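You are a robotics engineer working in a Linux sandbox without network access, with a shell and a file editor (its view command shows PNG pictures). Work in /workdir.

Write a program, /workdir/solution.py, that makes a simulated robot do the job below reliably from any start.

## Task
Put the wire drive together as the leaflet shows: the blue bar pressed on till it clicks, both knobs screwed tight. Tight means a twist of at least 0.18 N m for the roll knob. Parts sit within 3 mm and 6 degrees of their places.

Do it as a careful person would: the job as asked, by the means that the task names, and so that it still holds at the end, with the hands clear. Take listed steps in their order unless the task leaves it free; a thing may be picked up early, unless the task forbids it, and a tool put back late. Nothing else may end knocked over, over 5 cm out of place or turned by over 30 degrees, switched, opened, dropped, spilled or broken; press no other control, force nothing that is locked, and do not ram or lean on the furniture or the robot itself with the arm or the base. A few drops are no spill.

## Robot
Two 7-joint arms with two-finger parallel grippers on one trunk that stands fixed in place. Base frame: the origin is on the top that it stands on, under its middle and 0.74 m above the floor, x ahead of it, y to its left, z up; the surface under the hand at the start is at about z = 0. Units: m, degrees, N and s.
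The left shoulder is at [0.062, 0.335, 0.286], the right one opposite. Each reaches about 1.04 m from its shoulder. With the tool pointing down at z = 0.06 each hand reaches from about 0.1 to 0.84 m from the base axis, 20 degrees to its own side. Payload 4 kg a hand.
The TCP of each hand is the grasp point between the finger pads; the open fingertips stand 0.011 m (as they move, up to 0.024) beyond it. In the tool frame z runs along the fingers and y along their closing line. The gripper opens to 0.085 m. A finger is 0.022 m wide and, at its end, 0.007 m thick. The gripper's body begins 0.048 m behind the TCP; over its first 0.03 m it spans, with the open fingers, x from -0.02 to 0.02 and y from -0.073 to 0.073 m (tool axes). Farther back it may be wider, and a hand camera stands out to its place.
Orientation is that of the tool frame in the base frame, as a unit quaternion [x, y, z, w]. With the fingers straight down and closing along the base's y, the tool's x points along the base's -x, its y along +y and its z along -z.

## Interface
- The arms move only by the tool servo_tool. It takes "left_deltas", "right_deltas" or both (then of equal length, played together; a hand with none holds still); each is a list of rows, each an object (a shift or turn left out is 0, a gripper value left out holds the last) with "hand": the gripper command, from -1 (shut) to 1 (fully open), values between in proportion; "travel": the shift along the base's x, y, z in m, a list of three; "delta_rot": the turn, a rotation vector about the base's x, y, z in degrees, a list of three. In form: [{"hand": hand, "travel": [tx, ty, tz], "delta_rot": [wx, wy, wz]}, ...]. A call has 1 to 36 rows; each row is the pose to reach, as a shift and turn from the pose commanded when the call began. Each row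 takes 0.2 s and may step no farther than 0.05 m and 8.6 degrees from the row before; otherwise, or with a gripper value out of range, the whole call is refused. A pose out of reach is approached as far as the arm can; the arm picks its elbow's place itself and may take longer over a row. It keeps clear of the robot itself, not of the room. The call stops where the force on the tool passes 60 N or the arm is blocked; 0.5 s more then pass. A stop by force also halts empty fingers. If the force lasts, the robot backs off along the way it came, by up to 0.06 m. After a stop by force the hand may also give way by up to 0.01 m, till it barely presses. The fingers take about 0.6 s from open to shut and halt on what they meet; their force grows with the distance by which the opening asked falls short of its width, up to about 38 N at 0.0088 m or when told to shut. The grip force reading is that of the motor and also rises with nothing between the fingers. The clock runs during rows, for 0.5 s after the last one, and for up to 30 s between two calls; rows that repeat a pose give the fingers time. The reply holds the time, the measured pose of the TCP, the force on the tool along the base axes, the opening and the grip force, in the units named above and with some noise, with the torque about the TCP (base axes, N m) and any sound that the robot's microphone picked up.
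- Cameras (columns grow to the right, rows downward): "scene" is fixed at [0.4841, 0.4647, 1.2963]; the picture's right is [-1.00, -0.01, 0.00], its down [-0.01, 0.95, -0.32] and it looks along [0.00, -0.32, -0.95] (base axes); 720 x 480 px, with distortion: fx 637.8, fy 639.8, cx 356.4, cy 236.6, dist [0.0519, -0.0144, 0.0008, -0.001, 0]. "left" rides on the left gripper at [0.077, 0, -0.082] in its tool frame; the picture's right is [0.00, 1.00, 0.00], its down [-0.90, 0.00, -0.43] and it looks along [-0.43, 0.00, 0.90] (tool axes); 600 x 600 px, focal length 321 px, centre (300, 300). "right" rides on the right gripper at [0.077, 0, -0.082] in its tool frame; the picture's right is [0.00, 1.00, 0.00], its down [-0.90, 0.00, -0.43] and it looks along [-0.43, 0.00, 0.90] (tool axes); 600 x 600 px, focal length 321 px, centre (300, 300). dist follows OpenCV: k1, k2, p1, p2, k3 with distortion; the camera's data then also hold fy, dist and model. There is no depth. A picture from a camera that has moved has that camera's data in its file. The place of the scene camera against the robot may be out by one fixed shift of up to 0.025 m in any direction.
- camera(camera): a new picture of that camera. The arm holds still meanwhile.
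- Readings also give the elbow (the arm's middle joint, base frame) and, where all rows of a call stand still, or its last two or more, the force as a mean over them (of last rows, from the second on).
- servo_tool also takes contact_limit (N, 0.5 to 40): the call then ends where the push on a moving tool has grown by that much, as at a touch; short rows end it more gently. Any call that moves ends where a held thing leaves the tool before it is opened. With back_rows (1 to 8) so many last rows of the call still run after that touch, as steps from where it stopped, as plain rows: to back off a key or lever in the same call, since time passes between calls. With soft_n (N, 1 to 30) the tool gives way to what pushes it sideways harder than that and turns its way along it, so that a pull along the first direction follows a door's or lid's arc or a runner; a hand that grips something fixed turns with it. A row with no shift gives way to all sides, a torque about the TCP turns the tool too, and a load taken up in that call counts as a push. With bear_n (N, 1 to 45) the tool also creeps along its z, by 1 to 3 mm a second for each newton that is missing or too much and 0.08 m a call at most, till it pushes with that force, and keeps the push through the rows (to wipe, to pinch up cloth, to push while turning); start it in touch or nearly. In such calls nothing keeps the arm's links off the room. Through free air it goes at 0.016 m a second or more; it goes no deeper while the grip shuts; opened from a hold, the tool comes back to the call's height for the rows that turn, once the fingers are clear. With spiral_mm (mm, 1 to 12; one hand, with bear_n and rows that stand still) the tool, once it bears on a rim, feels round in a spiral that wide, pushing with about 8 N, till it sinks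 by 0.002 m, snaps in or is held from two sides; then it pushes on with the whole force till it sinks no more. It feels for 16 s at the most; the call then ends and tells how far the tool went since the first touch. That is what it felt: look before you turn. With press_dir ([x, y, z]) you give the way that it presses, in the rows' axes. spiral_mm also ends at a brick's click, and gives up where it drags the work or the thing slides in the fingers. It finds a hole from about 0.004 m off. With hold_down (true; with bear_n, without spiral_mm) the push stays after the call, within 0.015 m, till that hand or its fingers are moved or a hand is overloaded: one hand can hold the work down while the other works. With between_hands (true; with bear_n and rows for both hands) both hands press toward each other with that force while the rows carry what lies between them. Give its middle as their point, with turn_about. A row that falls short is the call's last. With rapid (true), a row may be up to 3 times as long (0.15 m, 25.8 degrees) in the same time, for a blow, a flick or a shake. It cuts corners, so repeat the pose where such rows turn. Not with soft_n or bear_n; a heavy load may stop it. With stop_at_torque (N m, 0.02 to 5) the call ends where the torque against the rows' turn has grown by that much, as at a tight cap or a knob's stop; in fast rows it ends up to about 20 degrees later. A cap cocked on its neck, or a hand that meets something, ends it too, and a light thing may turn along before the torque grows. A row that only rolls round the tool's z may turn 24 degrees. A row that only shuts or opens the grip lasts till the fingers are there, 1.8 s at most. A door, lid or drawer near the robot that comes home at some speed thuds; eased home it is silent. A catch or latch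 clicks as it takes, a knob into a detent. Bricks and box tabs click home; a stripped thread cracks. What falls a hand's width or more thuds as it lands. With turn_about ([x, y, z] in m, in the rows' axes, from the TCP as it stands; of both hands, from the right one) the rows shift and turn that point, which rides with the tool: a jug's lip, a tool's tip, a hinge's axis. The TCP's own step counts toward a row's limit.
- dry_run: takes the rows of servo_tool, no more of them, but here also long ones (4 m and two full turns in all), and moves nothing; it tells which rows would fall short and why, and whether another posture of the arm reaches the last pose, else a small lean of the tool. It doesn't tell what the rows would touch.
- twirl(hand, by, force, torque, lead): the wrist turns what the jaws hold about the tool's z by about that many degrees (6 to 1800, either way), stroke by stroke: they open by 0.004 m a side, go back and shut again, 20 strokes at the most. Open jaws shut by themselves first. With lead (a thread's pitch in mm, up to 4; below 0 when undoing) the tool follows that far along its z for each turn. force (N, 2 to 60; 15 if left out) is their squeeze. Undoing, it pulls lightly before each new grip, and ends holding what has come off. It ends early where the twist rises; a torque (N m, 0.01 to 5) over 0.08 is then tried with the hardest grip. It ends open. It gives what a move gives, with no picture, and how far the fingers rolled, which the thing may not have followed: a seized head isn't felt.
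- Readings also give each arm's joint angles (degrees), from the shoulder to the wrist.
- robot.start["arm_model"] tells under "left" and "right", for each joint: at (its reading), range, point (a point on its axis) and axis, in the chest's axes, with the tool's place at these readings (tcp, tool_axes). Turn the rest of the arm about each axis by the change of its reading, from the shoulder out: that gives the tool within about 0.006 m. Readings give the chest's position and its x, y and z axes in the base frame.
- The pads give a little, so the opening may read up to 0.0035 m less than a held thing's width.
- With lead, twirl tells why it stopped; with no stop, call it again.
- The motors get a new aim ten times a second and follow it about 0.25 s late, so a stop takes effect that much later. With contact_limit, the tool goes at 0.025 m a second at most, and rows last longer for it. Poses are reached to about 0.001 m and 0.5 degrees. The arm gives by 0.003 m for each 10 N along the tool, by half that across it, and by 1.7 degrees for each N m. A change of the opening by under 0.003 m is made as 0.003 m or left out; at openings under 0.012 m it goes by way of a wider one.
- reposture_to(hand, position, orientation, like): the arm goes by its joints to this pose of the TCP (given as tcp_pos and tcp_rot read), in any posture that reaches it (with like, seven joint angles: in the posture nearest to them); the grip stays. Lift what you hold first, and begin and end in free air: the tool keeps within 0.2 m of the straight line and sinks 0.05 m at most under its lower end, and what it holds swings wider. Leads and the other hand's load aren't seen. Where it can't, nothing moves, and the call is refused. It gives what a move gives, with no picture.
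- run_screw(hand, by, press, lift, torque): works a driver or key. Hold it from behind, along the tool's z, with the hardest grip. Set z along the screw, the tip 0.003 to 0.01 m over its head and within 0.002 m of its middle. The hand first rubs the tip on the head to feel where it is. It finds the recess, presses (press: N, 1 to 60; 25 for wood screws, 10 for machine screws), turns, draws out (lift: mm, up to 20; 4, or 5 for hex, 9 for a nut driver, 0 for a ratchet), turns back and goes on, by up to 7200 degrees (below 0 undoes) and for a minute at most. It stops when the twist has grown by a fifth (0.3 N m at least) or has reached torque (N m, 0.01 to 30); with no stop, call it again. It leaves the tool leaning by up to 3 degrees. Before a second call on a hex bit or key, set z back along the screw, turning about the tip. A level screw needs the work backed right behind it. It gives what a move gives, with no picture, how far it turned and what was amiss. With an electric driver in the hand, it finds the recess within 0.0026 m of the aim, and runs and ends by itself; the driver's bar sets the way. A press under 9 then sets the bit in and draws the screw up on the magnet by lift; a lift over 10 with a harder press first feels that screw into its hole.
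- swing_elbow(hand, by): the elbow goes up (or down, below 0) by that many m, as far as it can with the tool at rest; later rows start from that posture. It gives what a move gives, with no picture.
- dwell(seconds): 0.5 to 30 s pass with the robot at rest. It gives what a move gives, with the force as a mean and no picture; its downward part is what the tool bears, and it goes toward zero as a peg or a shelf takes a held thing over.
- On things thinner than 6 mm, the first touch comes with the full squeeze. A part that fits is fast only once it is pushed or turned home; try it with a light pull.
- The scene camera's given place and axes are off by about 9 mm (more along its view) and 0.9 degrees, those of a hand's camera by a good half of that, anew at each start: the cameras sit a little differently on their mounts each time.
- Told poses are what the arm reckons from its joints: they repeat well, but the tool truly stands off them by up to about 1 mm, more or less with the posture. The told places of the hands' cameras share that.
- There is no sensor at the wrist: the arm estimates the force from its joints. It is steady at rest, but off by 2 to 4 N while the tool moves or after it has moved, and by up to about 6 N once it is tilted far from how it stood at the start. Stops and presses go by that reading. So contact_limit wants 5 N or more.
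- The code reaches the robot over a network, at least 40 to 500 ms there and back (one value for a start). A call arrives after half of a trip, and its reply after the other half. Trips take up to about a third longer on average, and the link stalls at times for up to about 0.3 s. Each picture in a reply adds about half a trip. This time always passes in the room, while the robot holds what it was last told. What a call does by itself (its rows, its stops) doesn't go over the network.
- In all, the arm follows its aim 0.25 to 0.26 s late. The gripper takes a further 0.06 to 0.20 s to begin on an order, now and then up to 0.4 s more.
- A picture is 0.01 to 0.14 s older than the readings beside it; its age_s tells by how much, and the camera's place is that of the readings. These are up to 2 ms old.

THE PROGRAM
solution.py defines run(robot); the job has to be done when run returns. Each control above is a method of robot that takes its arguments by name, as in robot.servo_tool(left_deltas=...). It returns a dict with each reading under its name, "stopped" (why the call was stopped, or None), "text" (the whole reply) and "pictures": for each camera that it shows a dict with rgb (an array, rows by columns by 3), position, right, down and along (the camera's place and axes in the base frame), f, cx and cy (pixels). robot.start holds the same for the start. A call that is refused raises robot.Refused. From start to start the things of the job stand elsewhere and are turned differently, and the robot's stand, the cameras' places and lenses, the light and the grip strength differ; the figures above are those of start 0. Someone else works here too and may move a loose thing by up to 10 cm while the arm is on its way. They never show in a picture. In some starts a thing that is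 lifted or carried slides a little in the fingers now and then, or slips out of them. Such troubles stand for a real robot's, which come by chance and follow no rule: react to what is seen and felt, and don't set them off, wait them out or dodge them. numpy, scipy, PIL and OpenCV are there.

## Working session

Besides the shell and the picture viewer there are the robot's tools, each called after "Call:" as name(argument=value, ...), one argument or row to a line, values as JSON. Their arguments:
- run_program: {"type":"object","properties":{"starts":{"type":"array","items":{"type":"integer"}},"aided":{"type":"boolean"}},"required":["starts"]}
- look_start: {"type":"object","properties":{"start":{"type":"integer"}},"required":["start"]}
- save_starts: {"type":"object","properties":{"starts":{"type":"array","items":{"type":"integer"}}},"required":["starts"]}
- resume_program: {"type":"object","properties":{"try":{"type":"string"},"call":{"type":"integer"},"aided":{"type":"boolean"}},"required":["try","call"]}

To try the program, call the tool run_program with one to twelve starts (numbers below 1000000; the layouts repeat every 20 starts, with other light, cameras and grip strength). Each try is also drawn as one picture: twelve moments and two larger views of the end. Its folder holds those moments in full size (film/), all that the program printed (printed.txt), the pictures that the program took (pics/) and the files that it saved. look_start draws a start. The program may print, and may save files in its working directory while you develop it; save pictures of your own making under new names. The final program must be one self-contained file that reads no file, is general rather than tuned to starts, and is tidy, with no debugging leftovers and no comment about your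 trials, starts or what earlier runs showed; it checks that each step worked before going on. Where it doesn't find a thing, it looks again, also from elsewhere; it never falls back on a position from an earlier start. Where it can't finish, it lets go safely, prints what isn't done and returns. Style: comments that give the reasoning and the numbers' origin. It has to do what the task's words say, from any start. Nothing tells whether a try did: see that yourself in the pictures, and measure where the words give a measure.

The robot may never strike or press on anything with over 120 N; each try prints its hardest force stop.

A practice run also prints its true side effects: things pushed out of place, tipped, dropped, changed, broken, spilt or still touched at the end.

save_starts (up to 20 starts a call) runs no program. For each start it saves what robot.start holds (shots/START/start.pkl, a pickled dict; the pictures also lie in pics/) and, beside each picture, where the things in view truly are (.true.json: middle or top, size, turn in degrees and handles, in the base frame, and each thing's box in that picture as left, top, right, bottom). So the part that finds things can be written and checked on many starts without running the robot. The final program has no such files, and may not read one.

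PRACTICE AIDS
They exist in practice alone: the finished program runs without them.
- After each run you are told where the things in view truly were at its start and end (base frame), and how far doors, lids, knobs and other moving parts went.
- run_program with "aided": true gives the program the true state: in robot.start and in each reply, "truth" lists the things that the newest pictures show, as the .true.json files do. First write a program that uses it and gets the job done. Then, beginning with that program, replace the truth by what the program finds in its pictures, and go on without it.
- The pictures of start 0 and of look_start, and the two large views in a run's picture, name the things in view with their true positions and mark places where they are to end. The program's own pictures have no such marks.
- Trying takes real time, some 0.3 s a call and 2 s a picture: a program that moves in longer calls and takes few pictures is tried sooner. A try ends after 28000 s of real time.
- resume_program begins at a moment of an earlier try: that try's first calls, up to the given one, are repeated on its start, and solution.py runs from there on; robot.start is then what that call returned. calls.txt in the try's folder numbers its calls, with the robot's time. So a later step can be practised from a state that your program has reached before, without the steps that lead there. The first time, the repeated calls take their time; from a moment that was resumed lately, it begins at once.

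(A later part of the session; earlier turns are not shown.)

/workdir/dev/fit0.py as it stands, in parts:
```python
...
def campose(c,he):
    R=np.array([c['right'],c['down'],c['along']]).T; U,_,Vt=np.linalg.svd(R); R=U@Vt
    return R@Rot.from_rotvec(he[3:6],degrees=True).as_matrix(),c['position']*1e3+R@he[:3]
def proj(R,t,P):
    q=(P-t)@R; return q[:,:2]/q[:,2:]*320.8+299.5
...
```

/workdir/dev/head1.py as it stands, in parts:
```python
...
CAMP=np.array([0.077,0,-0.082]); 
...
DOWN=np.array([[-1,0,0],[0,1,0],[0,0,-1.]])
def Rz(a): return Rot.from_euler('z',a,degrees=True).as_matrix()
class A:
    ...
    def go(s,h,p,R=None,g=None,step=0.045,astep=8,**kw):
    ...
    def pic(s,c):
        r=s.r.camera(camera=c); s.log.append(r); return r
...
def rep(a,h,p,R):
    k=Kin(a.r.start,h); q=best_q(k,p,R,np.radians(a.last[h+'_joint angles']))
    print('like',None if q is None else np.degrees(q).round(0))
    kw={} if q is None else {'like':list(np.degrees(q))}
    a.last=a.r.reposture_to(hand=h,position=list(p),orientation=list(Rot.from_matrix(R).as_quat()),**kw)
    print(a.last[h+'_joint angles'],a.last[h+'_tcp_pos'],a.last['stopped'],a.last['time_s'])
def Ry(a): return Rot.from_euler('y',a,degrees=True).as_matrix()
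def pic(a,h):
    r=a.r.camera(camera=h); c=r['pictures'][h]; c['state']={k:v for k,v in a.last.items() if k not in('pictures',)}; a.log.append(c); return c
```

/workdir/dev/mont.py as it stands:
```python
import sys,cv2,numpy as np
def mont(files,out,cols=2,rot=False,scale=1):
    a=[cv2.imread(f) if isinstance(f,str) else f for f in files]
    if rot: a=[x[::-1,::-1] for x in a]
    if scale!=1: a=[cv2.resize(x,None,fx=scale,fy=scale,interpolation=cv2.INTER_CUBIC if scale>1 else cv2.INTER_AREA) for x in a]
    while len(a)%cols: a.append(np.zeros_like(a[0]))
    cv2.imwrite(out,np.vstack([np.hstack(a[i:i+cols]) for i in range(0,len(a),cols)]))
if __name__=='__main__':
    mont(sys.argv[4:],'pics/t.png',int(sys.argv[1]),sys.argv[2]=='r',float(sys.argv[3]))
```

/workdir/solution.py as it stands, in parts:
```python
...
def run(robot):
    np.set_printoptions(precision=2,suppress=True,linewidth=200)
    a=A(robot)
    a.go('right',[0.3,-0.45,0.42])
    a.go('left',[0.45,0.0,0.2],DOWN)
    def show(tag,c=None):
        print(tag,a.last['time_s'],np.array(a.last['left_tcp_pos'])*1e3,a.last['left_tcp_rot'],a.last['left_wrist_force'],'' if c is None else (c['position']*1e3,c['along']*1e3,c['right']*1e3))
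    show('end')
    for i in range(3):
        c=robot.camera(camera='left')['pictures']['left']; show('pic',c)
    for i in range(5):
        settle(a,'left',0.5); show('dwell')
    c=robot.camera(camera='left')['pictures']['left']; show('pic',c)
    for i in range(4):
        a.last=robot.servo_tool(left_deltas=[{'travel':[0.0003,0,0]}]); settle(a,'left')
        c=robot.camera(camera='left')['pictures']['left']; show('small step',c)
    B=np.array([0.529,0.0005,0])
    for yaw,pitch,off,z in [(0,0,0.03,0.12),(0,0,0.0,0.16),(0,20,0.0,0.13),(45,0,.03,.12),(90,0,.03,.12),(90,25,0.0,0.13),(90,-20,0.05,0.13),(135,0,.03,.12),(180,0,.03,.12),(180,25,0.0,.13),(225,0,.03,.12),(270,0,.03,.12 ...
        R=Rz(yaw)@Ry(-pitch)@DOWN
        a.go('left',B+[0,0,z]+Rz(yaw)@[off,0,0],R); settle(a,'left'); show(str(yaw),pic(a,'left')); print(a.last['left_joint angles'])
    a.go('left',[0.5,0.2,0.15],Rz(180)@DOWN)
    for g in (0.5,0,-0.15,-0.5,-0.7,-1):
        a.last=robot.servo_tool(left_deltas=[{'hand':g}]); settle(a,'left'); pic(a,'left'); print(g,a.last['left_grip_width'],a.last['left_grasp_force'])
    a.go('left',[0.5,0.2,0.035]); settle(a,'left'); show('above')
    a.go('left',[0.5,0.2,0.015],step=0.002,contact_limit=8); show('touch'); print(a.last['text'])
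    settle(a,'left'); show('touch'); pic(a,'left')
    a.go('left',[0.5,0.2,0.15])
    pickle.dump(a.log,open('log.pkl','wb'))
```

View /workdir/pics/t.png

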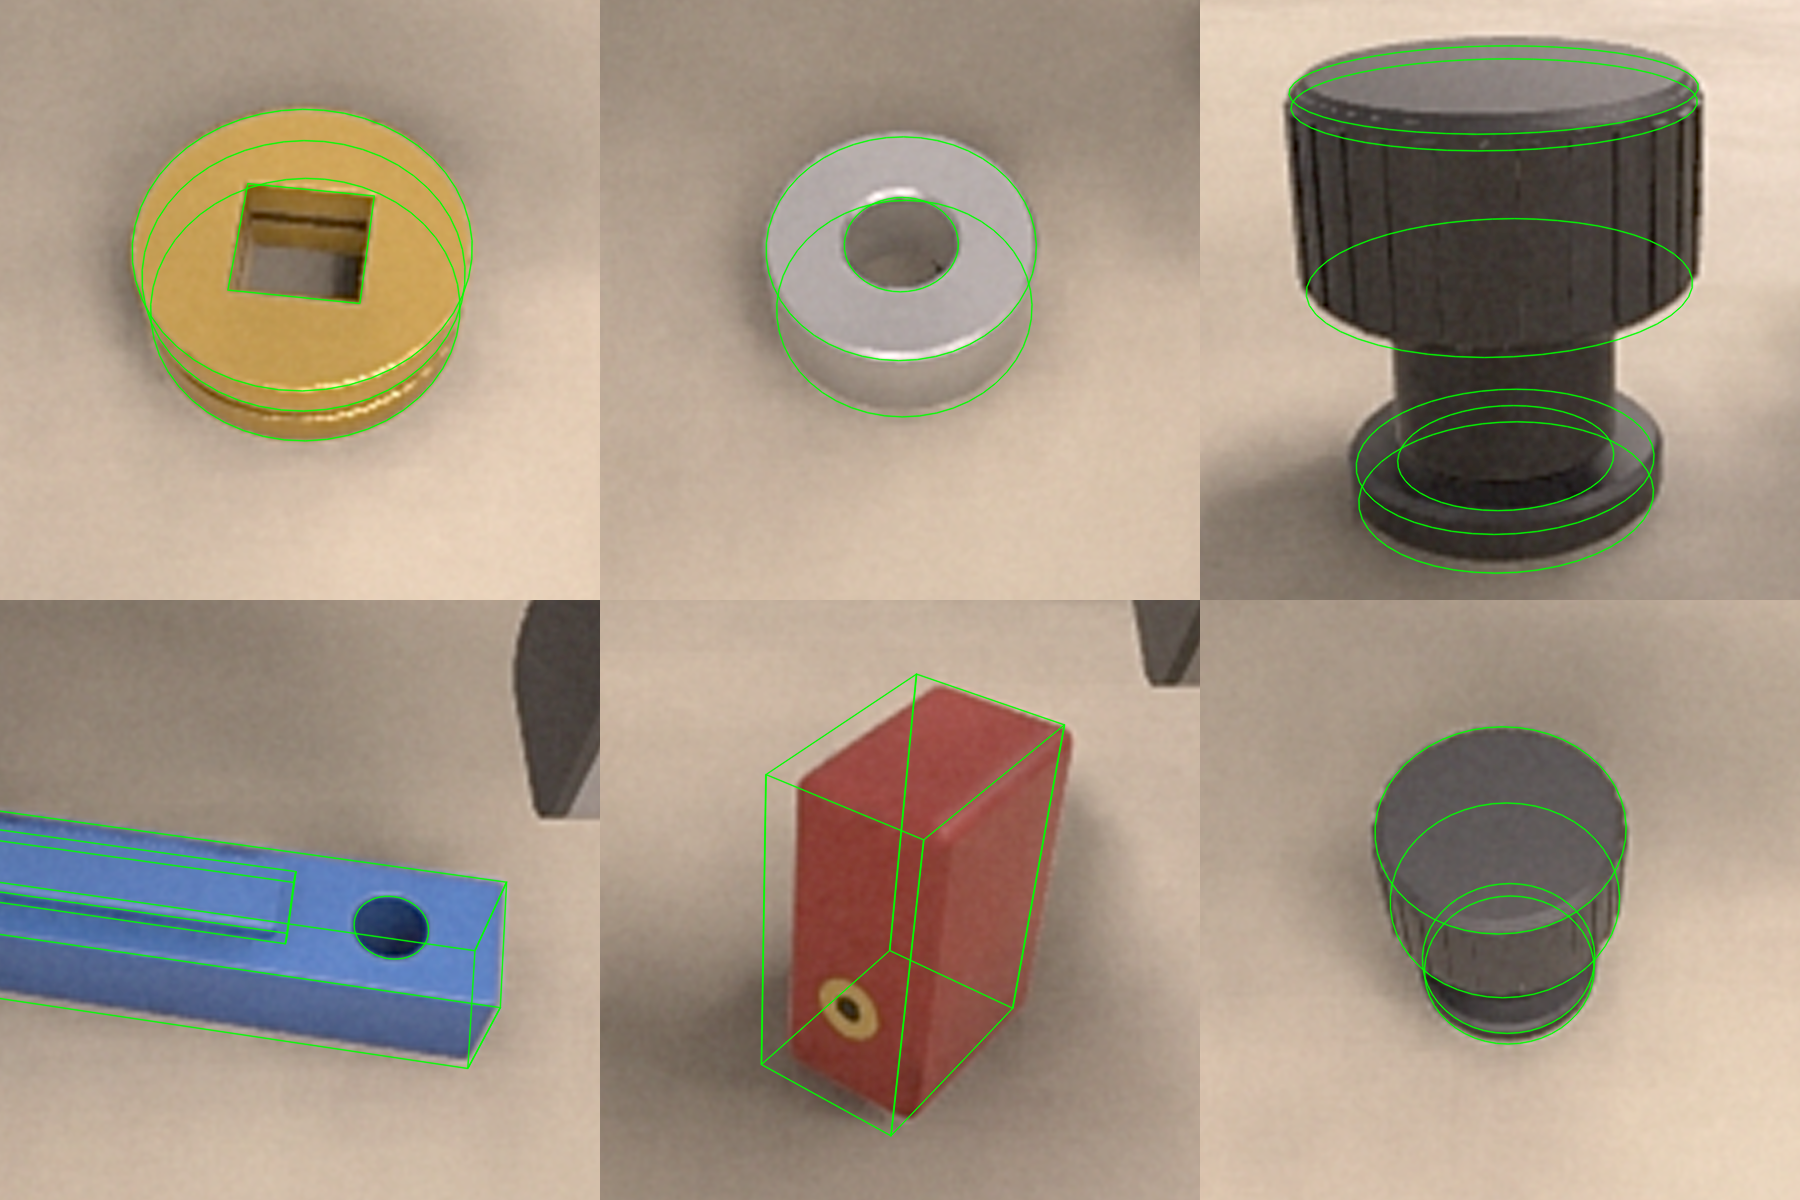

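```bash
cd /workdir; cat dev/head1.py > solution.py; cat >> solution.py <<'E'
def run(robot):
    np.set_printoptions(precision=1,suppress=True,linewidth=200)
    p0=np.array(robot.start['left_tcp_pos'])*1e3
    cmd=p0.copy()
    def mv(p,n=1,dw=True):
        nonlocal cmd
        d=(np.array(p)-cmd)/1e3
        r=robot.servo_tool(left_deltas=[{'travel':list(d*min(1,k/n))} for k in range(1,n+4)]); cmd=np.array(p,float)
        return r
    T=np.array([529,10,150.])
    mv(T,10)
    for ax in (0,1):
        out=[]
        for k in list(range(10))+list(range(10,-1,-1)):
            p=T.copy(); p[ax]+=0.25*k
            r=mv(p); e=np.array(r['left_tcp_pos'])*1e3-T
            print(ax,0.25*k,e,r['left_joint angles'],r['left_wrist_force'])
    for rep_ in range(2):
      for d in ([5,0,0],[-5,0,0],[0,5,0],[0,-5,0],[0,0,5],[0,0,30]):
        mv(T+d); r=mv(T); print(d,np.array(r['left_tcp_pos'])*1e3-T,r['left_tcp_rot'])
    for z in range(0,20,2):
        r=mv(T-[0,0,z]); print(z,np.array(r['left_tcp_pos'])*1e3-T+[0,0,z],r['left_tcp_rot'])
E
```

```text
(no output)
```

Call:
run_program(
  starts=[0],
)

```text
start 0: the program ran to its end; ended at 119 s after 77 calls; force stops 0; side effects: none; picture: runs/007_start0/film.png
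truly, at the start (base frame, m): drive roll middle [0.586, -0.111, 0.006], turned 59.0 degrees; pressure roll middle [0.393, 0.044, 0.006], turned -6.0 degrees; drive roll middle [0.267, 0.137, 0.006], turned 83.0 degrees; pressure roll middle [0.36, 0.1, 0.006], turned -108.0 degrees; wire guide middle [0.643, -0.129, 0.013], turned -128.0 degrees; roll knob middle [0.705, -0.105, 0.016], turned -89.0 degrees; roll knob middle [0.291, 0.031, 0.016], turned -168.0 degrees; keeper bar middle [0.38, -0.04, 0.008], turned 81.0 degrees; leaflet middle [0.592, -0.31, 0.133], turned 173.0 degrees
truly, at the end (base frame, m): drive roll middle [0.586, -0.111, 0.006], turned 59.0 degrees; pressure roll middle [0.393, 0.044, 0.006], turned -6.0 degrees; drive roll middle [0.267, 0.137, 0.006], turned 83.0 degrees; pressure roll middle [0.36, 0.1, 0.006], turned -108.0 degrees; wire guide middle [0.643, -0.129, 0.013], turned -128.0 degrees; roll knob middle [0.705, -0.105, 0.016], turned -89.0 degrees; roll knob middle [0.291, 0.031, 0.016], turned -168.0 degrees; keeper bar middle [0.38, -0.04, 0.008], turned 81.0 degrees; leaflet middle [0.592, -0.31, 0.133], turned 173.0 degrees
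  0.1] [27.9, 43.2, -11.8, 73.0, 8.9, 64.6, 139.7] [0.5, -0.1, 0.5]
1 1.25 [-0.2  0.2  0.1] [27.9, 43.2, -11.8, 73.0, 8.9, 64.6, 139.7] [0.6, -0.1, 0.5]
1 1.5 [-0.2  1.4  0.1] [27.8, 43.2, -11.8, 73.1, 8.9, 64.5, 139.7] [0.6, -0.4, 0.7]
1 1.75 [-0.2  1.4  0. ] [27.8, 43.2, -11.8, 73.1, 8.9, 64.5, 139.7] [0.6, -0.4, 0.5]
1 2.0 [-0.2  1.5  0. ] [27.8, 43.2, -11.8, 73.1, 8.9, 64.5, 139.7] [0.6, -0.4, 0.6]
1 2.25 [-0.2  1.4  0. ] [27.8, 43.2, -11.8, 73.1, 8.9, 64.5, 139.7] [0.6, -0.4, 0.5]
1 2.5 [-0.4  2.4  0.3] [27.7, 43.1, -11.8, 73.3, 8.9, 64.4, 139.8] [0.5, -0.6, 0.3]
1 2.25 [-0.4  2.4  0.1] [27.7, 43.1, -11.8, 73.3, 8.9, 64.4, 139.8] [0.6, -0.5, 0.3]
1 2.0 [-0.5  1.1 -0.3] [27.8, 43.2, -11.8, 73.1, 8.9, 64.5, 139.7] [0.2, -0.1, 0.1]
1 1.75 [-0.5  1.1 -0.2] [27.8, 43.2, -11.8, 73.1, 8.9, 64.5, 139.7] [0.2, -0.2, 0.1]
1 1.5 [-0.5  1.1 -0.2] [27.8, 43.2, -11.8, 73.1, 8.9, 64.5, 139.7] [0.2, -0.1, 0.2]
1 1.25 [-0.5  1.1 -0.2] [27.8, 43.2, -11.8, 73.1, 8.9, 64.5, 139.7] [0.2, -0.2, 0.0]
1 1.0 [-0.5  1.1 -0.2] [27.8, 43.2, -11.8, 73.1, 8.9, 64.5, 139.7] [0.2, -0.1, 0.1]
1 0.75 [-0.1  0.2  0.1] [27.9, 43.2, -11.8, 73.0, 8.9, 64.6, 139.6] [0.5, 0.4, 0.0]
1 0.5 [-0.1  0.2  0.2] [27.9, 43.2, -11.8, 73.0, 8.9, 64.6, 139.6] [0.5, 0.4, -0.1]
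1 0.25 [-0.1  0.2  0.2] [27.9, 43.2, -11.8, 73.0, 8.9, 64.6, 139.6] [0.5, 0.5, 0.0]
1 0.0 [0.  0.2 0.2] [27.9, 43.2, -11.8, 73.0, 8.9, 64.6, 139.6] [0.5, 0.4, -0.1]
[5, 0, 0] [ 0.  -0.2  0.2] [0.001, 1.0, -0.001, 0.0]
[-5, 0, 0] [-0.2 -0.2 -0.4] [0.001, 1.0, -0.001, 0.0]
[0, 5, 0] [-0.5  0.3  0.4] [0.001, 1.0, -0.001, 0.0]
[0, -5, 0] [-0.6 -0.3  0.7] [0.001, 1.0, -0.001, 0.0]
[0, 0, 5] [-0.5  0.1  0. ] [0.001, 1.0, -0.001, 0.0]
[0, 0, 30] [-0.2  0.3  0.3] [0.001, 1.0, -0.001, 0.0]
[5, 0, 0] [-0.7  0.   0.2] [0.001, 1.0, -0.001, 0.0]
[-5, 0, 0] [-0.7 -0.1  0. ] [0.001, 1.0, -0.001, 0.0]
[0, 5, 0] [-0.3 -0.1  0.1] [0.001, 1.0, -0.001, 0.0]
[0, -5, 0] [ 0.2 -0.5  0.3] [0.001, 1.0, -0.001, 0.0]
[0, 0, 5] [ 0.1 -0.2  0.4] [0.001, 1.0, -0.001, 0.0]
[0, 0, 30] [0.  0.2 0.1] [0.001, 1.0, -0.001, 0.0]
0 [0.1 0.2 0.3] [0.001, 1.0, -0.001, 0.0]
2 [ 0.  -0.1  0.2] [0.001, 1.0, -0.001, 0.0]
4 [-0.2  0.   0.3] [0.001, 1.0, -0.001, 0.0]
6 [0.1 0.  0.5] [0.001, 1.0, -0.001, 0.0]
8 [ 0.1 -0.1  0.3] [0.001, 1.0, -0.001, 0.0]
10 [ 0.1 -0.1  0.2] [0.001, 1.0, -0.001, 0.0]
12 [-0.1 -0.1  0.3] [0.001, 1.0, -0.001, 0.0]
14 [0.1 0.1 0.4] [0.001, 1.0, -0.001, 0.0]
16 [-0.2 -0.1  0.2] [0.001, 1.0, -0.001, 0.0]
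18 [-0.2 -0.3  0.4] [0.001, 1.0, -0.001, 0.0]
```

```bash
cd /workdir; cat runs/007*/printed.txt
```

```text
0 0.0 [-0.2  0.4  0.3] [27.9, 43.2, -11.8, 73.0, 8.8, 64.6, 139.7] [0.0, 0.3, 0.1]
0 0.25 [-0.2  0.4  0.3] [27.9, 43.2, -11.8, 73.0, 8.8, 64.6, 139.7] [0.1, 0.3, 0.2]
0 0.5 [-0.2  0.4  0.3] [27.9, 43.2, -11.8, 73.0, 8.8, 64.6, 139.7] [0.0, 0.2, 0.1]
0 0.75 [-0.2  0.4  0.3] [27.9, 43.2, -11.8, 73.0, 8.8, 64.6, 139.7] [0.0, 0.2, 0.1]
0 1.0 [0.7 0.4 0.3] [27.9, 43.3, -11.8, 72.8, 8.8, 64.7, 139.8] [-0.6, 0.6, 0.3]
0 1.25 [0.7 0.3 0.4] [27.9, 43.3, -11.8, 72.8, 8.8, 64.7, 139.7] [-0.7, 0.7, 0.2]
0 1.5 [0.7 0.3 0.4] [27.9, 43.3, -11.8, 72.8, 8.8, 64.7, 139.8] [-0.6, 0.7, 0.3]
0 1.75 [0.7 0.3 0.4] [27.9, 43.3, -11.8, 72.8, 8.8, 64.7, 139.8] [-0.7, 0.6, 0.3]
0 2.0 [0.7 0.3 0.4] [27.9, 43.3, -11.8, 72.8, 8.8, 64.7, 139.8] [-0.6, 0.6, 0.2]
0 2.25 [1.6 0.3 0. ] [27.8, 43.4, -11.8, 72.6, 8.9, 64.8, 139.8] [-1.0, 0.3, 0.4]
0 2.5 [1.6 0.3 0.1] [27.8, 43.4, -11.8, 72.6, 8.9, 64.8, 139.8] [-1.0, 0.4, 0.5]
0 2.25 [1.6 0.3 0.1] [27.8, 43.4, -11.8, 72.6, 8.9, 64.8, 139.8] [-0.9, 0.3, 0.5]
0 2.0 [1.6 0.3 0.1] [27.8, 43.4, -11.8, 72.6, 8.9, 64.8, 139.8] [-0.9, 0.3, 0.4]
0 1.75 [0.8 0.4 0.1] [27.9, 43.3, -11.8, 72.8, 8.9, 64.7, 139.7] [0.2, 0.5, 0.6]
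0 1.5 [0.8 0.4 0. ] [27.9, 43.3, -11.8, 72.8, 8.9, 64.7, 139.7] [0.1, 0.5, 0.6]
0 1.25 [0.8 0.4 0. ] [27.9, 43.3, -11.8, 72.8, 8.9, 64.7, 139.7] [0.1, 0.6, 0.7]
0 1.0 [0.8 0.4 0. ] [27.9, 43.3, -11.8, 72.8, 8.9, 64.7, 139.7] [0.1, 0.5, 0.7]
0 0.75 [0.8 0.4 0. ] [27.9, 43.3, -11.8, 72.8, 8.9, 64.7, 139.7] [0.0, 0.5, 0.6]
0 0.5 [-0.2  0.2  0.3] [27.9, 43.2, -11.8, 73.0, 8.9, 64.6, 139.7] [0.7, 0.0, 0.4]
0 0.25 [-0.2  0.2  0.1] [27.9, 43.2, -11.8, 73.0, 8.9, 64.6, 139.7] [0.6, -0.1, 0.5]
0 0.0 [-0.2  0.2  0.1] [27.9, 43.2, -11.8, 73.0, 8.9, 64.6, 139.7] [0.6, -0.1, 0.5]
1 0.0 [-0.2  0.2  0.1] [27.9, 43.2, -11.8, 73.0, 8.9, 64.6, 139.7] [0.6, -0.1, 0.4]
1 0.25 [-0.2  0.2  0.1] [27.9, 43.2, -11.8, 73.0, 8.9, 64.6, 139.7] [0.5, -0.1, 0.4]
1 0.5 [-0.2  0.2  0.1] [27.9, 43.2, -11.8, 73.0, 8.9, 64.6, 139.7] [0.6, -0.1, 0.5]
1 0.75 [-0.2  0.2  0.1] [27.9, 43.2, -11.8, 73.0, 8.9, 64.6, 139.7] [0.6, -0.1, 0.4]
1 1.0 [-0.2  0.2  0.1] [27.9, 43.2, -11.8, 73.0, 8.9, 64.6, 139.7] [0.5, -0.1, 0.5]
1 1.25 [-0.2  0.2  0.1] [27.9, 43.2, -11.8, 73.0, 8.9, 64.6, 139.7] [0.6, -0.1, 0.5]
1 1.5 [-0.2  1.4  0.1] [27.8, 43.2, -11.8, 73.1, 8.9, 64.5, 139.7] [0.6, -0.4, 0.7]
1 1.75 [-0.2  1.4  0. ] [27.8, 43.2, -11.8, 73.1, 8.9, 64.5, 139.7] [0.6, -0.4, 0.5]
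1 2.0 [-0.2  1.5  0. ] [27.8, 43.2, -11.8, 73.1, 8.9, 64.5, 139.7] [0.6, -0.4, 0.6]
1 2.25 [-0.2  1.4  0. ] [27.8, 43.2, -11.8, 73.1, 8.9, 64.5, 139.7] [0.6, -0.4, 0.5]
1 2.5 [-0.4  2.4  0.3] [27.7, 43.1, -11.8, 73.3, 8.9, 64.4, 139.8] [0.5, -0.6, 0.3]
1 2.25 [-0.4  2.4  0.1] [27.7, 43.1, -11.8, 73.3, 8.9, 64.4, 139.8] [0.6, -0.5, 0.3]
1 2.0 [-0.5  1.1 -0.3] [27.8, 43.2, -11.8, 73.1, 8.9, 64.5, 139.7] [0.2, -0.1, 0.1]
1 1.75 [-0.5  1.1 -0.2] [27.8, 43.2, -11.8, 73.1, 8.9, 64.5, 139.7] [0.2, -0.2, 0.1]
1 1.5 [-0.5  1.1 -0.2] [27.8, 43.2, -11.8, 73.1, 8.9, 64.5, 139.7] [0.2, -0.1, 0.2]
1 1.25 [-0.5  1.1 -0.2] [27.8, 43.2, -11.8, 73.1, 8.9, 64.5, 139.7] [0.2, -0.2, 0.0]
1 1.0 [-0.5  1.1 -0.2] [27.8, 43.2, -11.8, 73.1, 8.9, 64.5, 139.7] [0.2, -0.1, 0.1]
1 0.75 [-0.1  0.2  0.1] [27.9, 43.2, -11.8, 73.0, 8.9, 64.6, 139.6] [0.5, 0.4, 0.0]
1 0.5 [-0.1  0.2  0.2] [27.9, 43.2, -11.8, 73.0, 8.9, 64.6, 139.6] [0.5, 0.4, -0.1]
1 0.25 [-0.1  0.2  0.2] [27.9, 43.2, -11.8, 73.0, 8.9, 64.6, 139.6] [0.5, 0.5, 0.0]
1 0.0 [0.  0.2 0.2] [27.9, 43.2, -11.8, 73.0, 8.9, 64.6, 139.6] [0.5, 0.4, -0.1]
[5, 0, 0] [ 0.  -0.2  0.2] [0.001, 1.0, -0.001, 0.0]
[-5, 0, 0] [-0.2 -0.2 -0.4] [0.001, 1.0, -0.001, 0.0]
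[0, 5, 0] [-0.5  0.3  0.4] [0.001, 1.0, -0.001, 0.0]
[0, -5, 0] [-0.6 -0.3  0.7] [0.001, 1.0, -0.001, 0.0]
[0, 0, 5] [-0.5  0.1  0. ] [0.001, 1.0, -0.001, 0.0]
[0, 0, 30] [-0.2  0.3  0.3] [0.001, 1.0, -0.001, 0.0]
[5, 0, 0] [-0.7  0.   0.2] [0.001, 1.0, -0.001, 0.0]
[-5, 0, 0] [-0.7 -0.1  0. ] [0.001, 1.0, -0.001, 0.0]
[0, 5, 0] [-0.3 -0.1  0.1] [0.001, 1.0, -0.001, 0.0]
[0, -5, 0] [ 0.2 -0.5  0.3] [0.001, 1.0, -0.001, 0.0]
[0, 0, 5] [ 0.1 -0.2  0.4] [0.001, 1.0, -0.001, 0.0]
[0, 0, 30] [0.  0.2 0.1] [0.001, 1.0, -0.001, 0.0]
0 [0.1 0.2 0.3] [0.001, 1.0, -0.001, 0.0]
2 [ 0.  -0.1  0.2] [0.001, 1.0, -0.001, 0.0]
4 [-0.2  0.   0.3] [0.001, 1.0, -0.001, 0.0]
6 [0.1 0.  0.5] [0.001, 1.0, -0.001, 0.0]
8 [ 0.1 -0.1  0.3] [0.001, 1.0, -0.001, 0.0]
10 [ 0.1 -0.1  0.2] [0.001, 1.0, -0.001, 0.0]
12 [-0.1 -0.1  0.3] [0.001, 1.0, -0.001, 0.0]
14 [0.1 0.1 0.4] [0.001, 1.0, -0.001, 0.0]
16 [-0.2 -0.1  0.2] [0.001, 1.0, -0.001, 0.0]
18 [-0.2 -0.3  0.4] [0.001, 1.0, -0.001, 0.0]
```

```bash
cd /workdir; cat dev/head1.py > solution.py; cat >> solution.py <<'E'
def run(robot):
    a=A(robot)
    a.go('left',[0.40,0.22,0.36],Rz(90)@DOWN,g=-0.15)
    a.go('right',[0.3,-0.2,0.45])
    R=Rz(90)@Ry(-64.5)@DOWN
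    rep(a,'right',np.array([0.40,-0.08,0.44])-R@CAMP,R)
    def p():
        a.last=robot.dwell(seconds=0.5); pic(a,'right')
    p()
    a.go('left',[0.40,0.22,0.36],Rz(180)@DOWN); p()
    a.go('left',[0.40,0.14,0.42],Rz(270)@DOWN); p()
    a.go('left',[0.40,0.14,0.42],g=-0.7); p()
    a.go('left',[0.40,0.14,0.42],g=1); p()
    a.go('left',[0.30,0.3,0.3],Rz(180)@DOWN)
    a.go('left',[0.2,0.15,0.2],Rz(210)@DOWN); a.last=robot.dwell(seconds=0.5); pic(a,'left')
    a.go('left',[0.17,0.0,0.2],Rz(180)@DOWN); a.last=robot.dwell(seconds=0.5); pic(a,'left')
    for tgt in ([0.1,0.0,0.05],[0.0,0.0,0.05],[0.071,0.095,0.03],[0.082,0.028,0.026]):
        for yaw in (0,60,-60):
            d=np.array(tgt)-a.last['left_tcp_pos']
            r=robot.dry_run(left_deltas=[{'travel':[d[0],d[1],0],'delta_rot':[0,0,yaw]},{'travel':list(d),'delta_rot':[0,0,yaw]}]); print(tgt,yaw,r['text'],r.keys())
    pickle.dump(a.log,open('log.pkl','wb'))
E
```

```text
(no output)
```

Call:
run_program(
  starts=[0],
)

```text
start 0: the program ran to its end; ended at 45 s after 36 calls; force stops 0; side effects: none; picture: runs/008_start0/film.png
truly, at the start (base frame, m): drive roll middle [0.586, -0.111, 0.006], turned 59.0 degrees; pressure roll middle [0.393, 0.044, 0.006], turned -6.0 degrees; drive roll middle [0.267, 0.137, 0.006], turned 83.0 degrees; pressure roll middle [0.36, 0.1, 0.006], turned -108.0 degrees; wire guide middle [0.643, -0.129, 0.013], turned -128.0 degrees; roll knob middle [0.705, -0.105, 0.016], turned -89.0 degrees; roll knob middle [0.291, 0.031, 0.016], turned -168.0 degrees; keeper bar middle [0.38, -0.04, 0.008], turned 81.0 degrees; leaflet middle [0.592, -0.31, 0.133], turned 173.0 degrees
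truly, at the end (base frame, m): drive roll middle [0.586, -0.111, 0.006], turned 59.0 degrees; pressure roll middle [0.393, 0.044, 0.006], turned -6.0 degrees; drive roll middle [0.267, 0.137, 0.006], turned 83.0 degrees; pressure roll middle [0.36, 0.1, 0.006], turned -108.0 degrees; wire guide middle [0.643, -0.129, 0.013], turned -128.0 degrees; roll knob middle [0.705, -0.105, 0.016], turned -89.0 degrees; roll knob middle [0.291, 0.031, 0.016], turned -168.0 degrees; keeper bar middle [0.38, -0.04, 0.008], turned 81.0 degrees
like [ 13.   7.  -0. 101. -68.  71. -79.]
[12.2, 6.7, -0.5, 101.3, -68.5, 71.2, -78.2] [0.3997, 0.0273, 0.4743] None 16.1
[0.1, 0.0, 0.05] 0 every row is in reach dict_keys(['stopped', 'text', 'every row is in reach', 'pictures'])
[0.1, 0.0, 0.05] 60 every row is in reach dict_keys(['stopped', 'text', 'every row is in reach', 'pictures'])
[0.1, 0.0, 0.05] -60 every row is in reach dict_keys(['stopped', 'text', 'every row is in reach', 'pictures'])
[0.0, 0.0, 0.05] 0 left hand would fall short: row 1, 2 (row 1: the arm would meet the robot's body; short by 0.027 m and 0.0 degrees; no clear posture reaches the last pose from here) dict_keys(['stopped', 'text', 'left hand would fall short', 'pictures'])
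[0.0, 0.0, 0.05] 60 left hand would fall short: row 1, 2 (row 1: the arm would meet the robot's body; short by 0.024 m and 9.0 degrees; no clear posture reaches the last pose from here) dict_keys(['stopped', 'text', 'left hand would fall short', 'pictures'])
[0.0, 0.0, 0.05] -60 left hand would fall short: row 1, 2 (row 1: the arm would meet the robot's body; short by 0.024 m and 9.0 degrees; no clear posture reaches the last pose from here) dict_keys(['stopped', 'text', 'left hand would fall short', 'pictures'])
[0.071, 0.095, 0.03] 0 every row is in reach dict_keys(['stopped', 'text', 'every row is in reach', 'pictures'])
[0.071, 0.095, 0.03] 60 every row is in reach dict_keys(['stopped', 'text', 'every row is in reach', 'pictures'])
[0.071, 0.095, 0.03] -60 every row is in reach dict_keys(['stopped', 'text', 'every row is in reach', 'pictures'])
[0.082, 0.028, 0.026] 0 every row is in reach dict_keys(['stopped', 'text', 'every row is in reach', 'pictures'])
[0.082, 0.028, 0.026] 60 every row is in reach dict_keys(['stopped', 'text', 'every row is in reach', 'pictures'])
[0.082, 0.028, 0.026] -60 left hand would fall short: row 2 (row 2: the arm would meet the robot's body; short by 0.071 m and 0.0 degrees; no clear posture reaches the last pose from here) dict_keys(['stopped', 'text', 'left hand would fall short', 'pictures'])
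```

```bash
cd /workdir; cat > /tmp/a.py <<'E'
import sys; sys.path.insert(0,'dev')
from fit0 import *
L=pickle.load(open('runs/008_start0/log.pkl','rb'))
mont([c['rgb'][:,:,::-1] for c in [L[i] for i in (0,1,2,3,5,6)]],'pics/t.png',3,True)
for c in L: print(c['position'],c['along'],c['state']['left_tcp_pos'])
E
python3 /tmp/a.py
```

```text
[ 0.4   -0.08   0.439] [-0.002  1.     0.003] [0.3996, 0.2199, 0.3602]
[ 0.4   -0.08   0.439] [-0.002  1.     0.003] [0.3998, 0.2201, 0.3598]
[ 0.4   -0.08   0.439] [-0.002  1.     0.003] [0.4004, 0.1398, 0.4204]
[ 0.4   -0.08   0.439] [-0.002  1.     0.003] [0.4004, 0.1398, 0.4204]
[ 0.4   -0.08   0.439] [-0.002  1.     0.003] [0.3993, 0.1408, 0.4195]
[0.266 0.187 0.281] [-0.375 -0.211 -0.903] [0.1994, 0.1491, 0.2008]
[0.247 0.    0.281] [-0.431 -0.002 -0.902] [0.1701, 0.0006, 0.2]
```

View /workdir/pics/t.png

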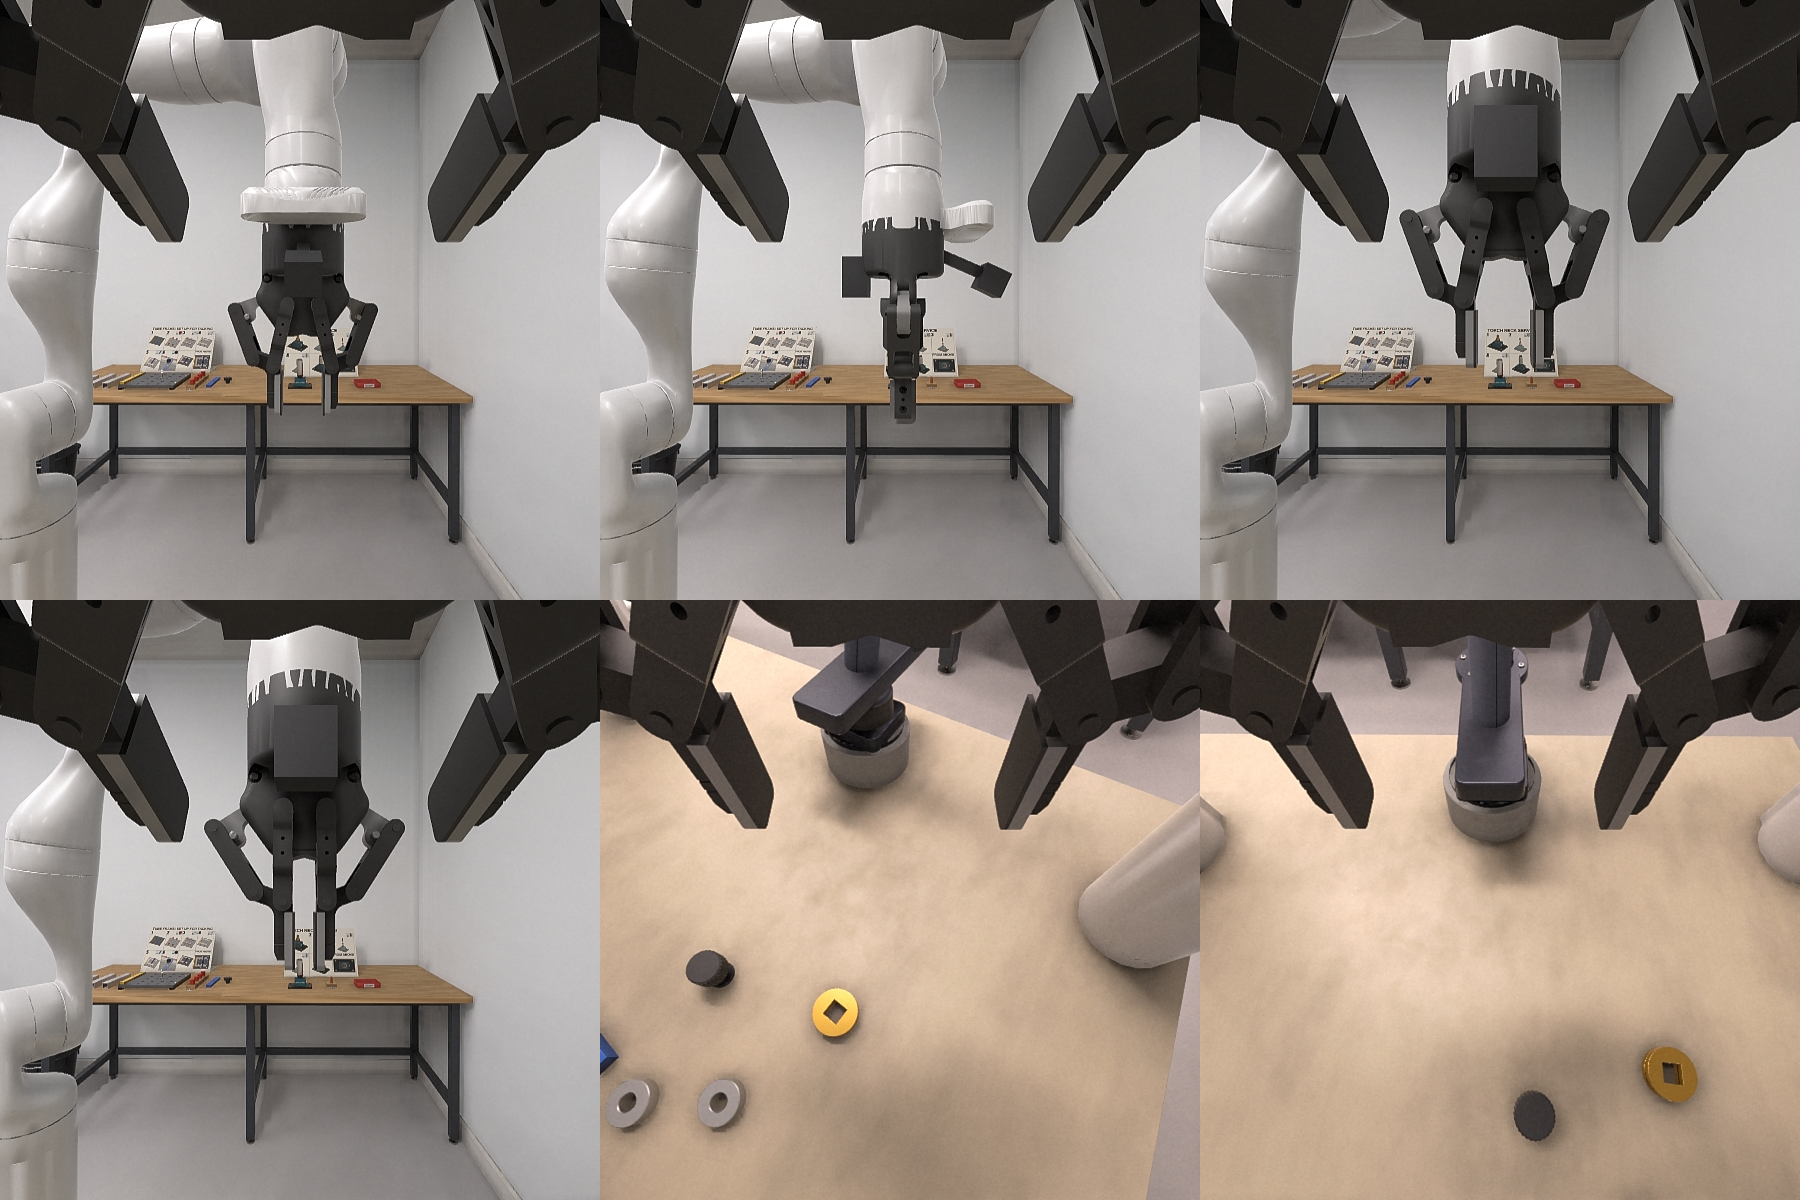

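```bash
cd /workdir; cat > /tmp/a.py <<'E'
import sys; sys.path.insert(0,'dev')
from fit0 import *
L=pickle.load(open('runs/008_start0/log.pkl','rb'))
def rectify(c,sc=4):
    p=np.array(c['state']['left_tcp_pos'])*1e3; R,t=campose(c,np.zeros(6))
    xs=np.arange(-110,110,1/sc); zs=np.arange(190,-35,-1/sc); X,Z=np.meshgrid(xs,zs)
    P=np.c_[p[0]-X.ravel(),np.full(X.size,p[1]),p[2]+Z.ravel()]
    uv=proj(R,t,P).reshape(*X.shape,2).astype(np.float32)
    im=cv2.remap(c['rgb'][:,:,::-1].copy(),uv[...,0],uv[...,1],cv2.INTER_CUBIC); im=(255*(im/255.)**.55).astype(np.uint8)
    for x in range(-100,101,20): cv2.line(im,((x+110)*sc,0),((x+110)*sc,2000),(0,160,0),1); cv2.putText(im,str(x),((x+110)*sc,12),0,.45,(0,0,255))
    for z in range(-20,181,20): cv2.line(im,(0,(190-z)*sc),(2000,(190-z)*sc),(0,160,0),1); cv2.putText(im,str(z),(0,(190-z)*sc),0,.45,(0,0,255))
    return im
mont([rectify(L[1]),rectify(L[2])],'pics/t.png',2)
E
python3 /tmp/a.py
```

```text
(no output)
```

View /workdir/pics/t.png

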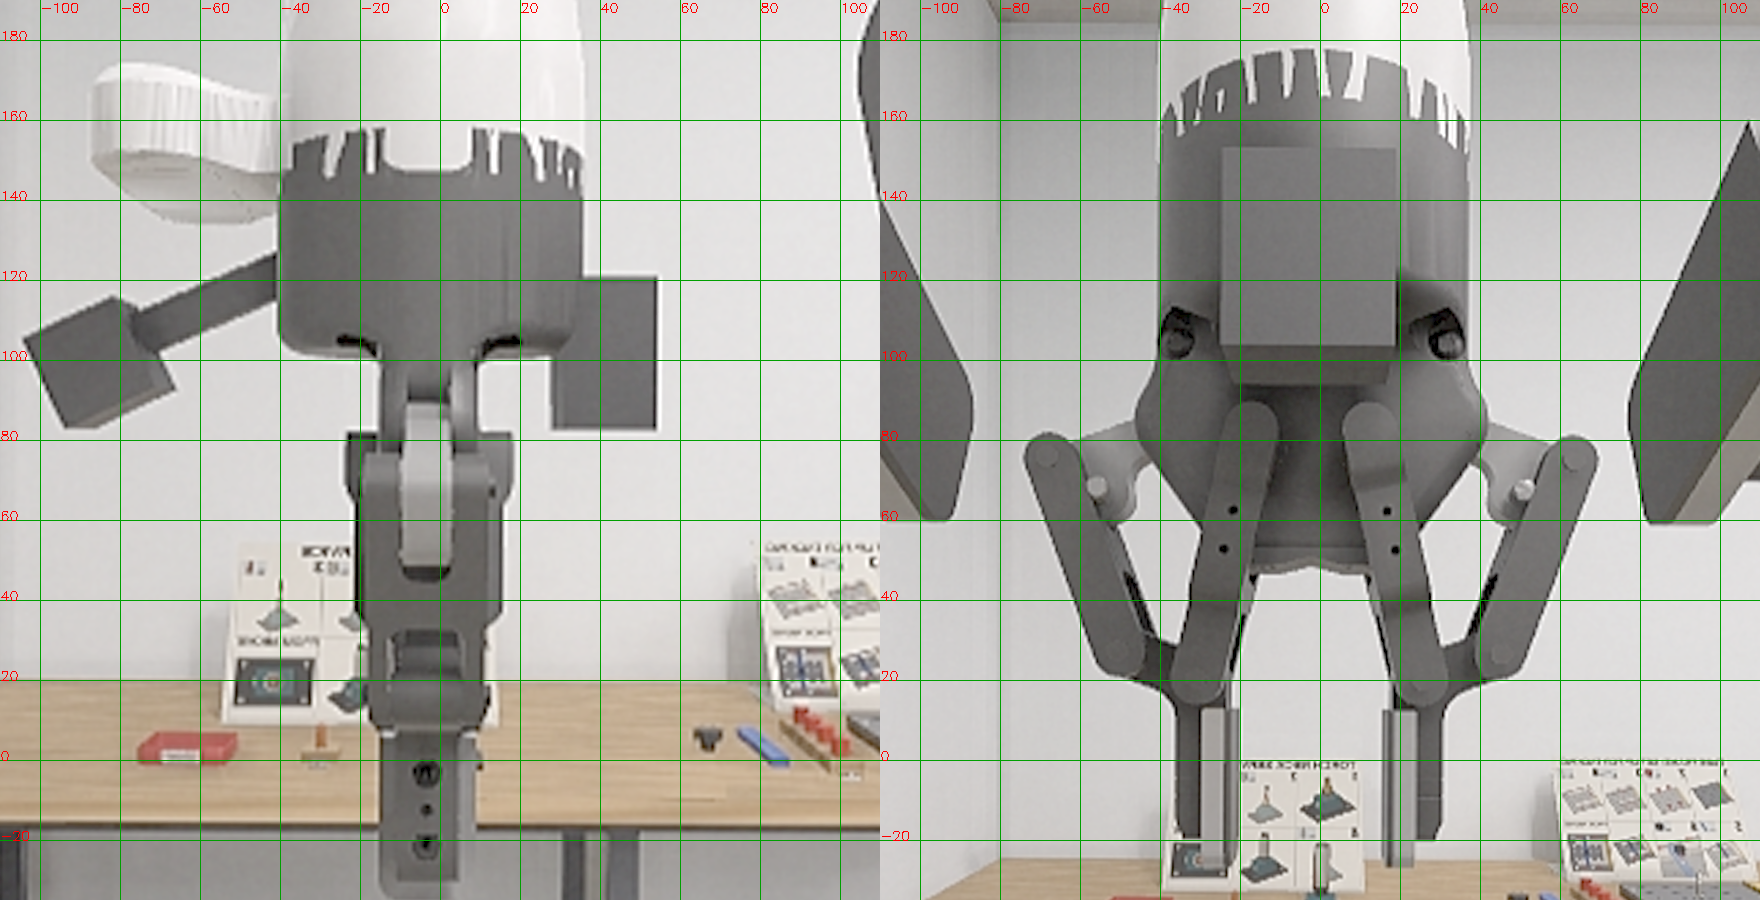

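```bash
cd /workdir; cat dev/kin.py > dev/head2.py; cat >> dev/head2.py <<'E'
import pickle
np.set_printoptions(precision=1,suppress=True,linewidth=200)
DOWN=np.diag([-1.,1,-1])
def Rz(a): return Rot.from_euler('z',a,degrees=True).as_matrix()
def Ry(a): return Rot.from_euler('y',a,degrees=True).as_matrix()
LOG=[]
class Arm:
    def __init__(s,robot,h):
        s.r=robot; s.h=h; s.last=robot.start; s.sync()
    @property
    def p(s): return np.array(s.last[s.h+'_tcp_pos'])*1e3
    @property
    def R(s): return Rot.from_quat(s.last[s.h+'_tcp_rot']).as_matrix()
    @property
    def w(s): return s.last[s.h+'_grip_width']*1e3
    def sync(s):
        s.cp,s.cR=s.p,s.R
    def yaw(s):
        a=np.degrees(np.arctan2(-s.cR[1,0],-s.cR[0,0]))
        ref=145-s.last['left_joint angles'][6] if s.h=='left' else s.last['right_joint angles'][6]-145
        return a+360*round((ref-a)/360)
    def play(s,poses,w=None,rest=2,**kw):
        poses=list(poses)+[poses[-1]]*rest
        while poses:
            part,poses=poses[:36],poses[36:]
            rows=[{'travel':list((p-s.cp)/1e3),'delta_rot':list(Rot.from_matrix(R@s.cR.T).as_rotvec(degrees=True))} for p,R in part]
            if w is not None:
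                for r in rows: r['hand']=float(np.clip(w/42.5-1,-1,1))
            s.last=s.r.servo_tool(**{s.h+'_deltas':rows},**kw)
            if s.last['stopped'] or 'bear_n' in kw: s.sync(); break
            s.cp,s.cR=part[-1]
            if np.linalg.norm(s.p-s.cp)>3: print('short',s.p-s.cp); s.sync()
        return s.last
    def go(s,p,yaw=None,step=45,**kw):
        p=np.array(p,float); y0=s.yaw(); dy=0 if yaw is None else yaw-y0
        n=int(max(1,np.ceil(np.linalg.norm(p-s.cp)/step),np.ceil(abs(dy)/8)))
        return s.play([(s.cp+(p-s.cp)*k/n,Rz(y0+dy*k/n)@DOWN) for k in range(1,n+1)],**kw)
    def grip(s,w): return s.play([(s.cp,s.cR)],w=w,rest=1)
    def show(s,tag):
        l=s.last; extra=[x for x in l['text'].split('\n') if not x.startswith(('left_','right_','chest','time_s','left joints','right joints'))]
        print(tag,l['time_s'],s.p,'F',l[s.h+'_wrist_force'],'T',l[s.h+'_torque'],'w',round(s.w,1),l[s.h+'_grasp_force'],extra)
    def pic(s,tag=''):
        c=s.r.camera(camera=s.h)['pictures'][s.h]; c['state']={k:v for k,v in s.last.items() if k!='pictures'}; c['tag']=tag; LOG.append(c); pickle.dump(LOG,open('log.pkl','wb')); return c
BASE=np.array([529.3,0.5,0])+Rz(0.18)@[0,-1.8,0]; BY=0.18
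def at(x,y,z): return BASE+Rz(BY)@[x,y,z]
def pick(a,xy,yaw,tipz,w,off=0):
    p=np.r_[xy,0]+Rz(yaw)@[off,0,0]
    a.go([*a.cp[:2],150]); a.go(p+[0,0,150],yaw,w=w+16); a.go(p+[0,0,tipz+23.5+20]); a.go(p+[0,0,tipz+23.5],step=4); a.show('down'); a.pic('open')
    a.grip(0); a.show('shut'); a.pic('shut'); a.go(p+[0,0,150]); a.show('lifted')
def put(a,x,y,yaw,tipz,z0,z1,w,off=0,err=(0,0)):
    p=at(x+err[0],y+err[1],0)+Rz(yaw)@[off,0,0]; dz=np.array([0,0,1.])
    a.go(p+dz*150,yaw); a.go(p+dz*(z0+tipz+23.5+10)); a.go(p+dz*(z0+tipz+23.5+2),step=2); a.show('hover'); print('  err',a.p-a.cp); a.pic('hover')
    a.go(p+dz*(z1+tipz+23.5),step=2,contact_limit=8); a.show('in'); print('  bottom z',a.p[2]-23.5-tipz); a.pic('in')
    a.grip(w+4); a.show('open'); a.go(p+dz*150,step=15); a.pic('after')
E
cat dev/head2.py > solution.py; cat >> solution.py <<'E'
def run(robot):
    r=Arm(robot,'right'); r.go([300,-450,420])
    a=Arm(robot,'left')
    pick(a,(642.6,-129.5),232,14,12); put(a,0,0,180+BY,14,62,56,12)
    pick(a,(266.7,136.4),263.5,3,36,-4); put(a,34,19,270+BY,3,80.5,59,36,-4)
    pick(a,(585.6,-111.6),329-90,3,36,-4); put(a,-34,19,270+BY,3,80.5,59,36,-4)
    pick(a,(359.6,99),270,3,30,5); put(a,34,-15.5,270+BY,3,80.5,59,30,5)
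    pick(a,(392.6,43.3),90,3,30,5); put(a,-34,-15.5,270+BY,3,80.5,59,30,5)
    pick(a,(379,-40.5),260.7,8,16); put(a,0,-15.5,180+BY,8,80.5,76.5,16)
    a.grip(0); a.go(at(0,-15.5,125)); a.go(at(0,-15.5,105),step=2,contact_limit=8); a.show('touch')
    for f in (10,15,20,30):
        a.play([(a.cp,a.cR)],bear_n=f,rest=4); a.show('press %d'%f)
    a.go(at(0,-15.5,150)); a.pic('pressed')
E
```

```text
(no output)
```

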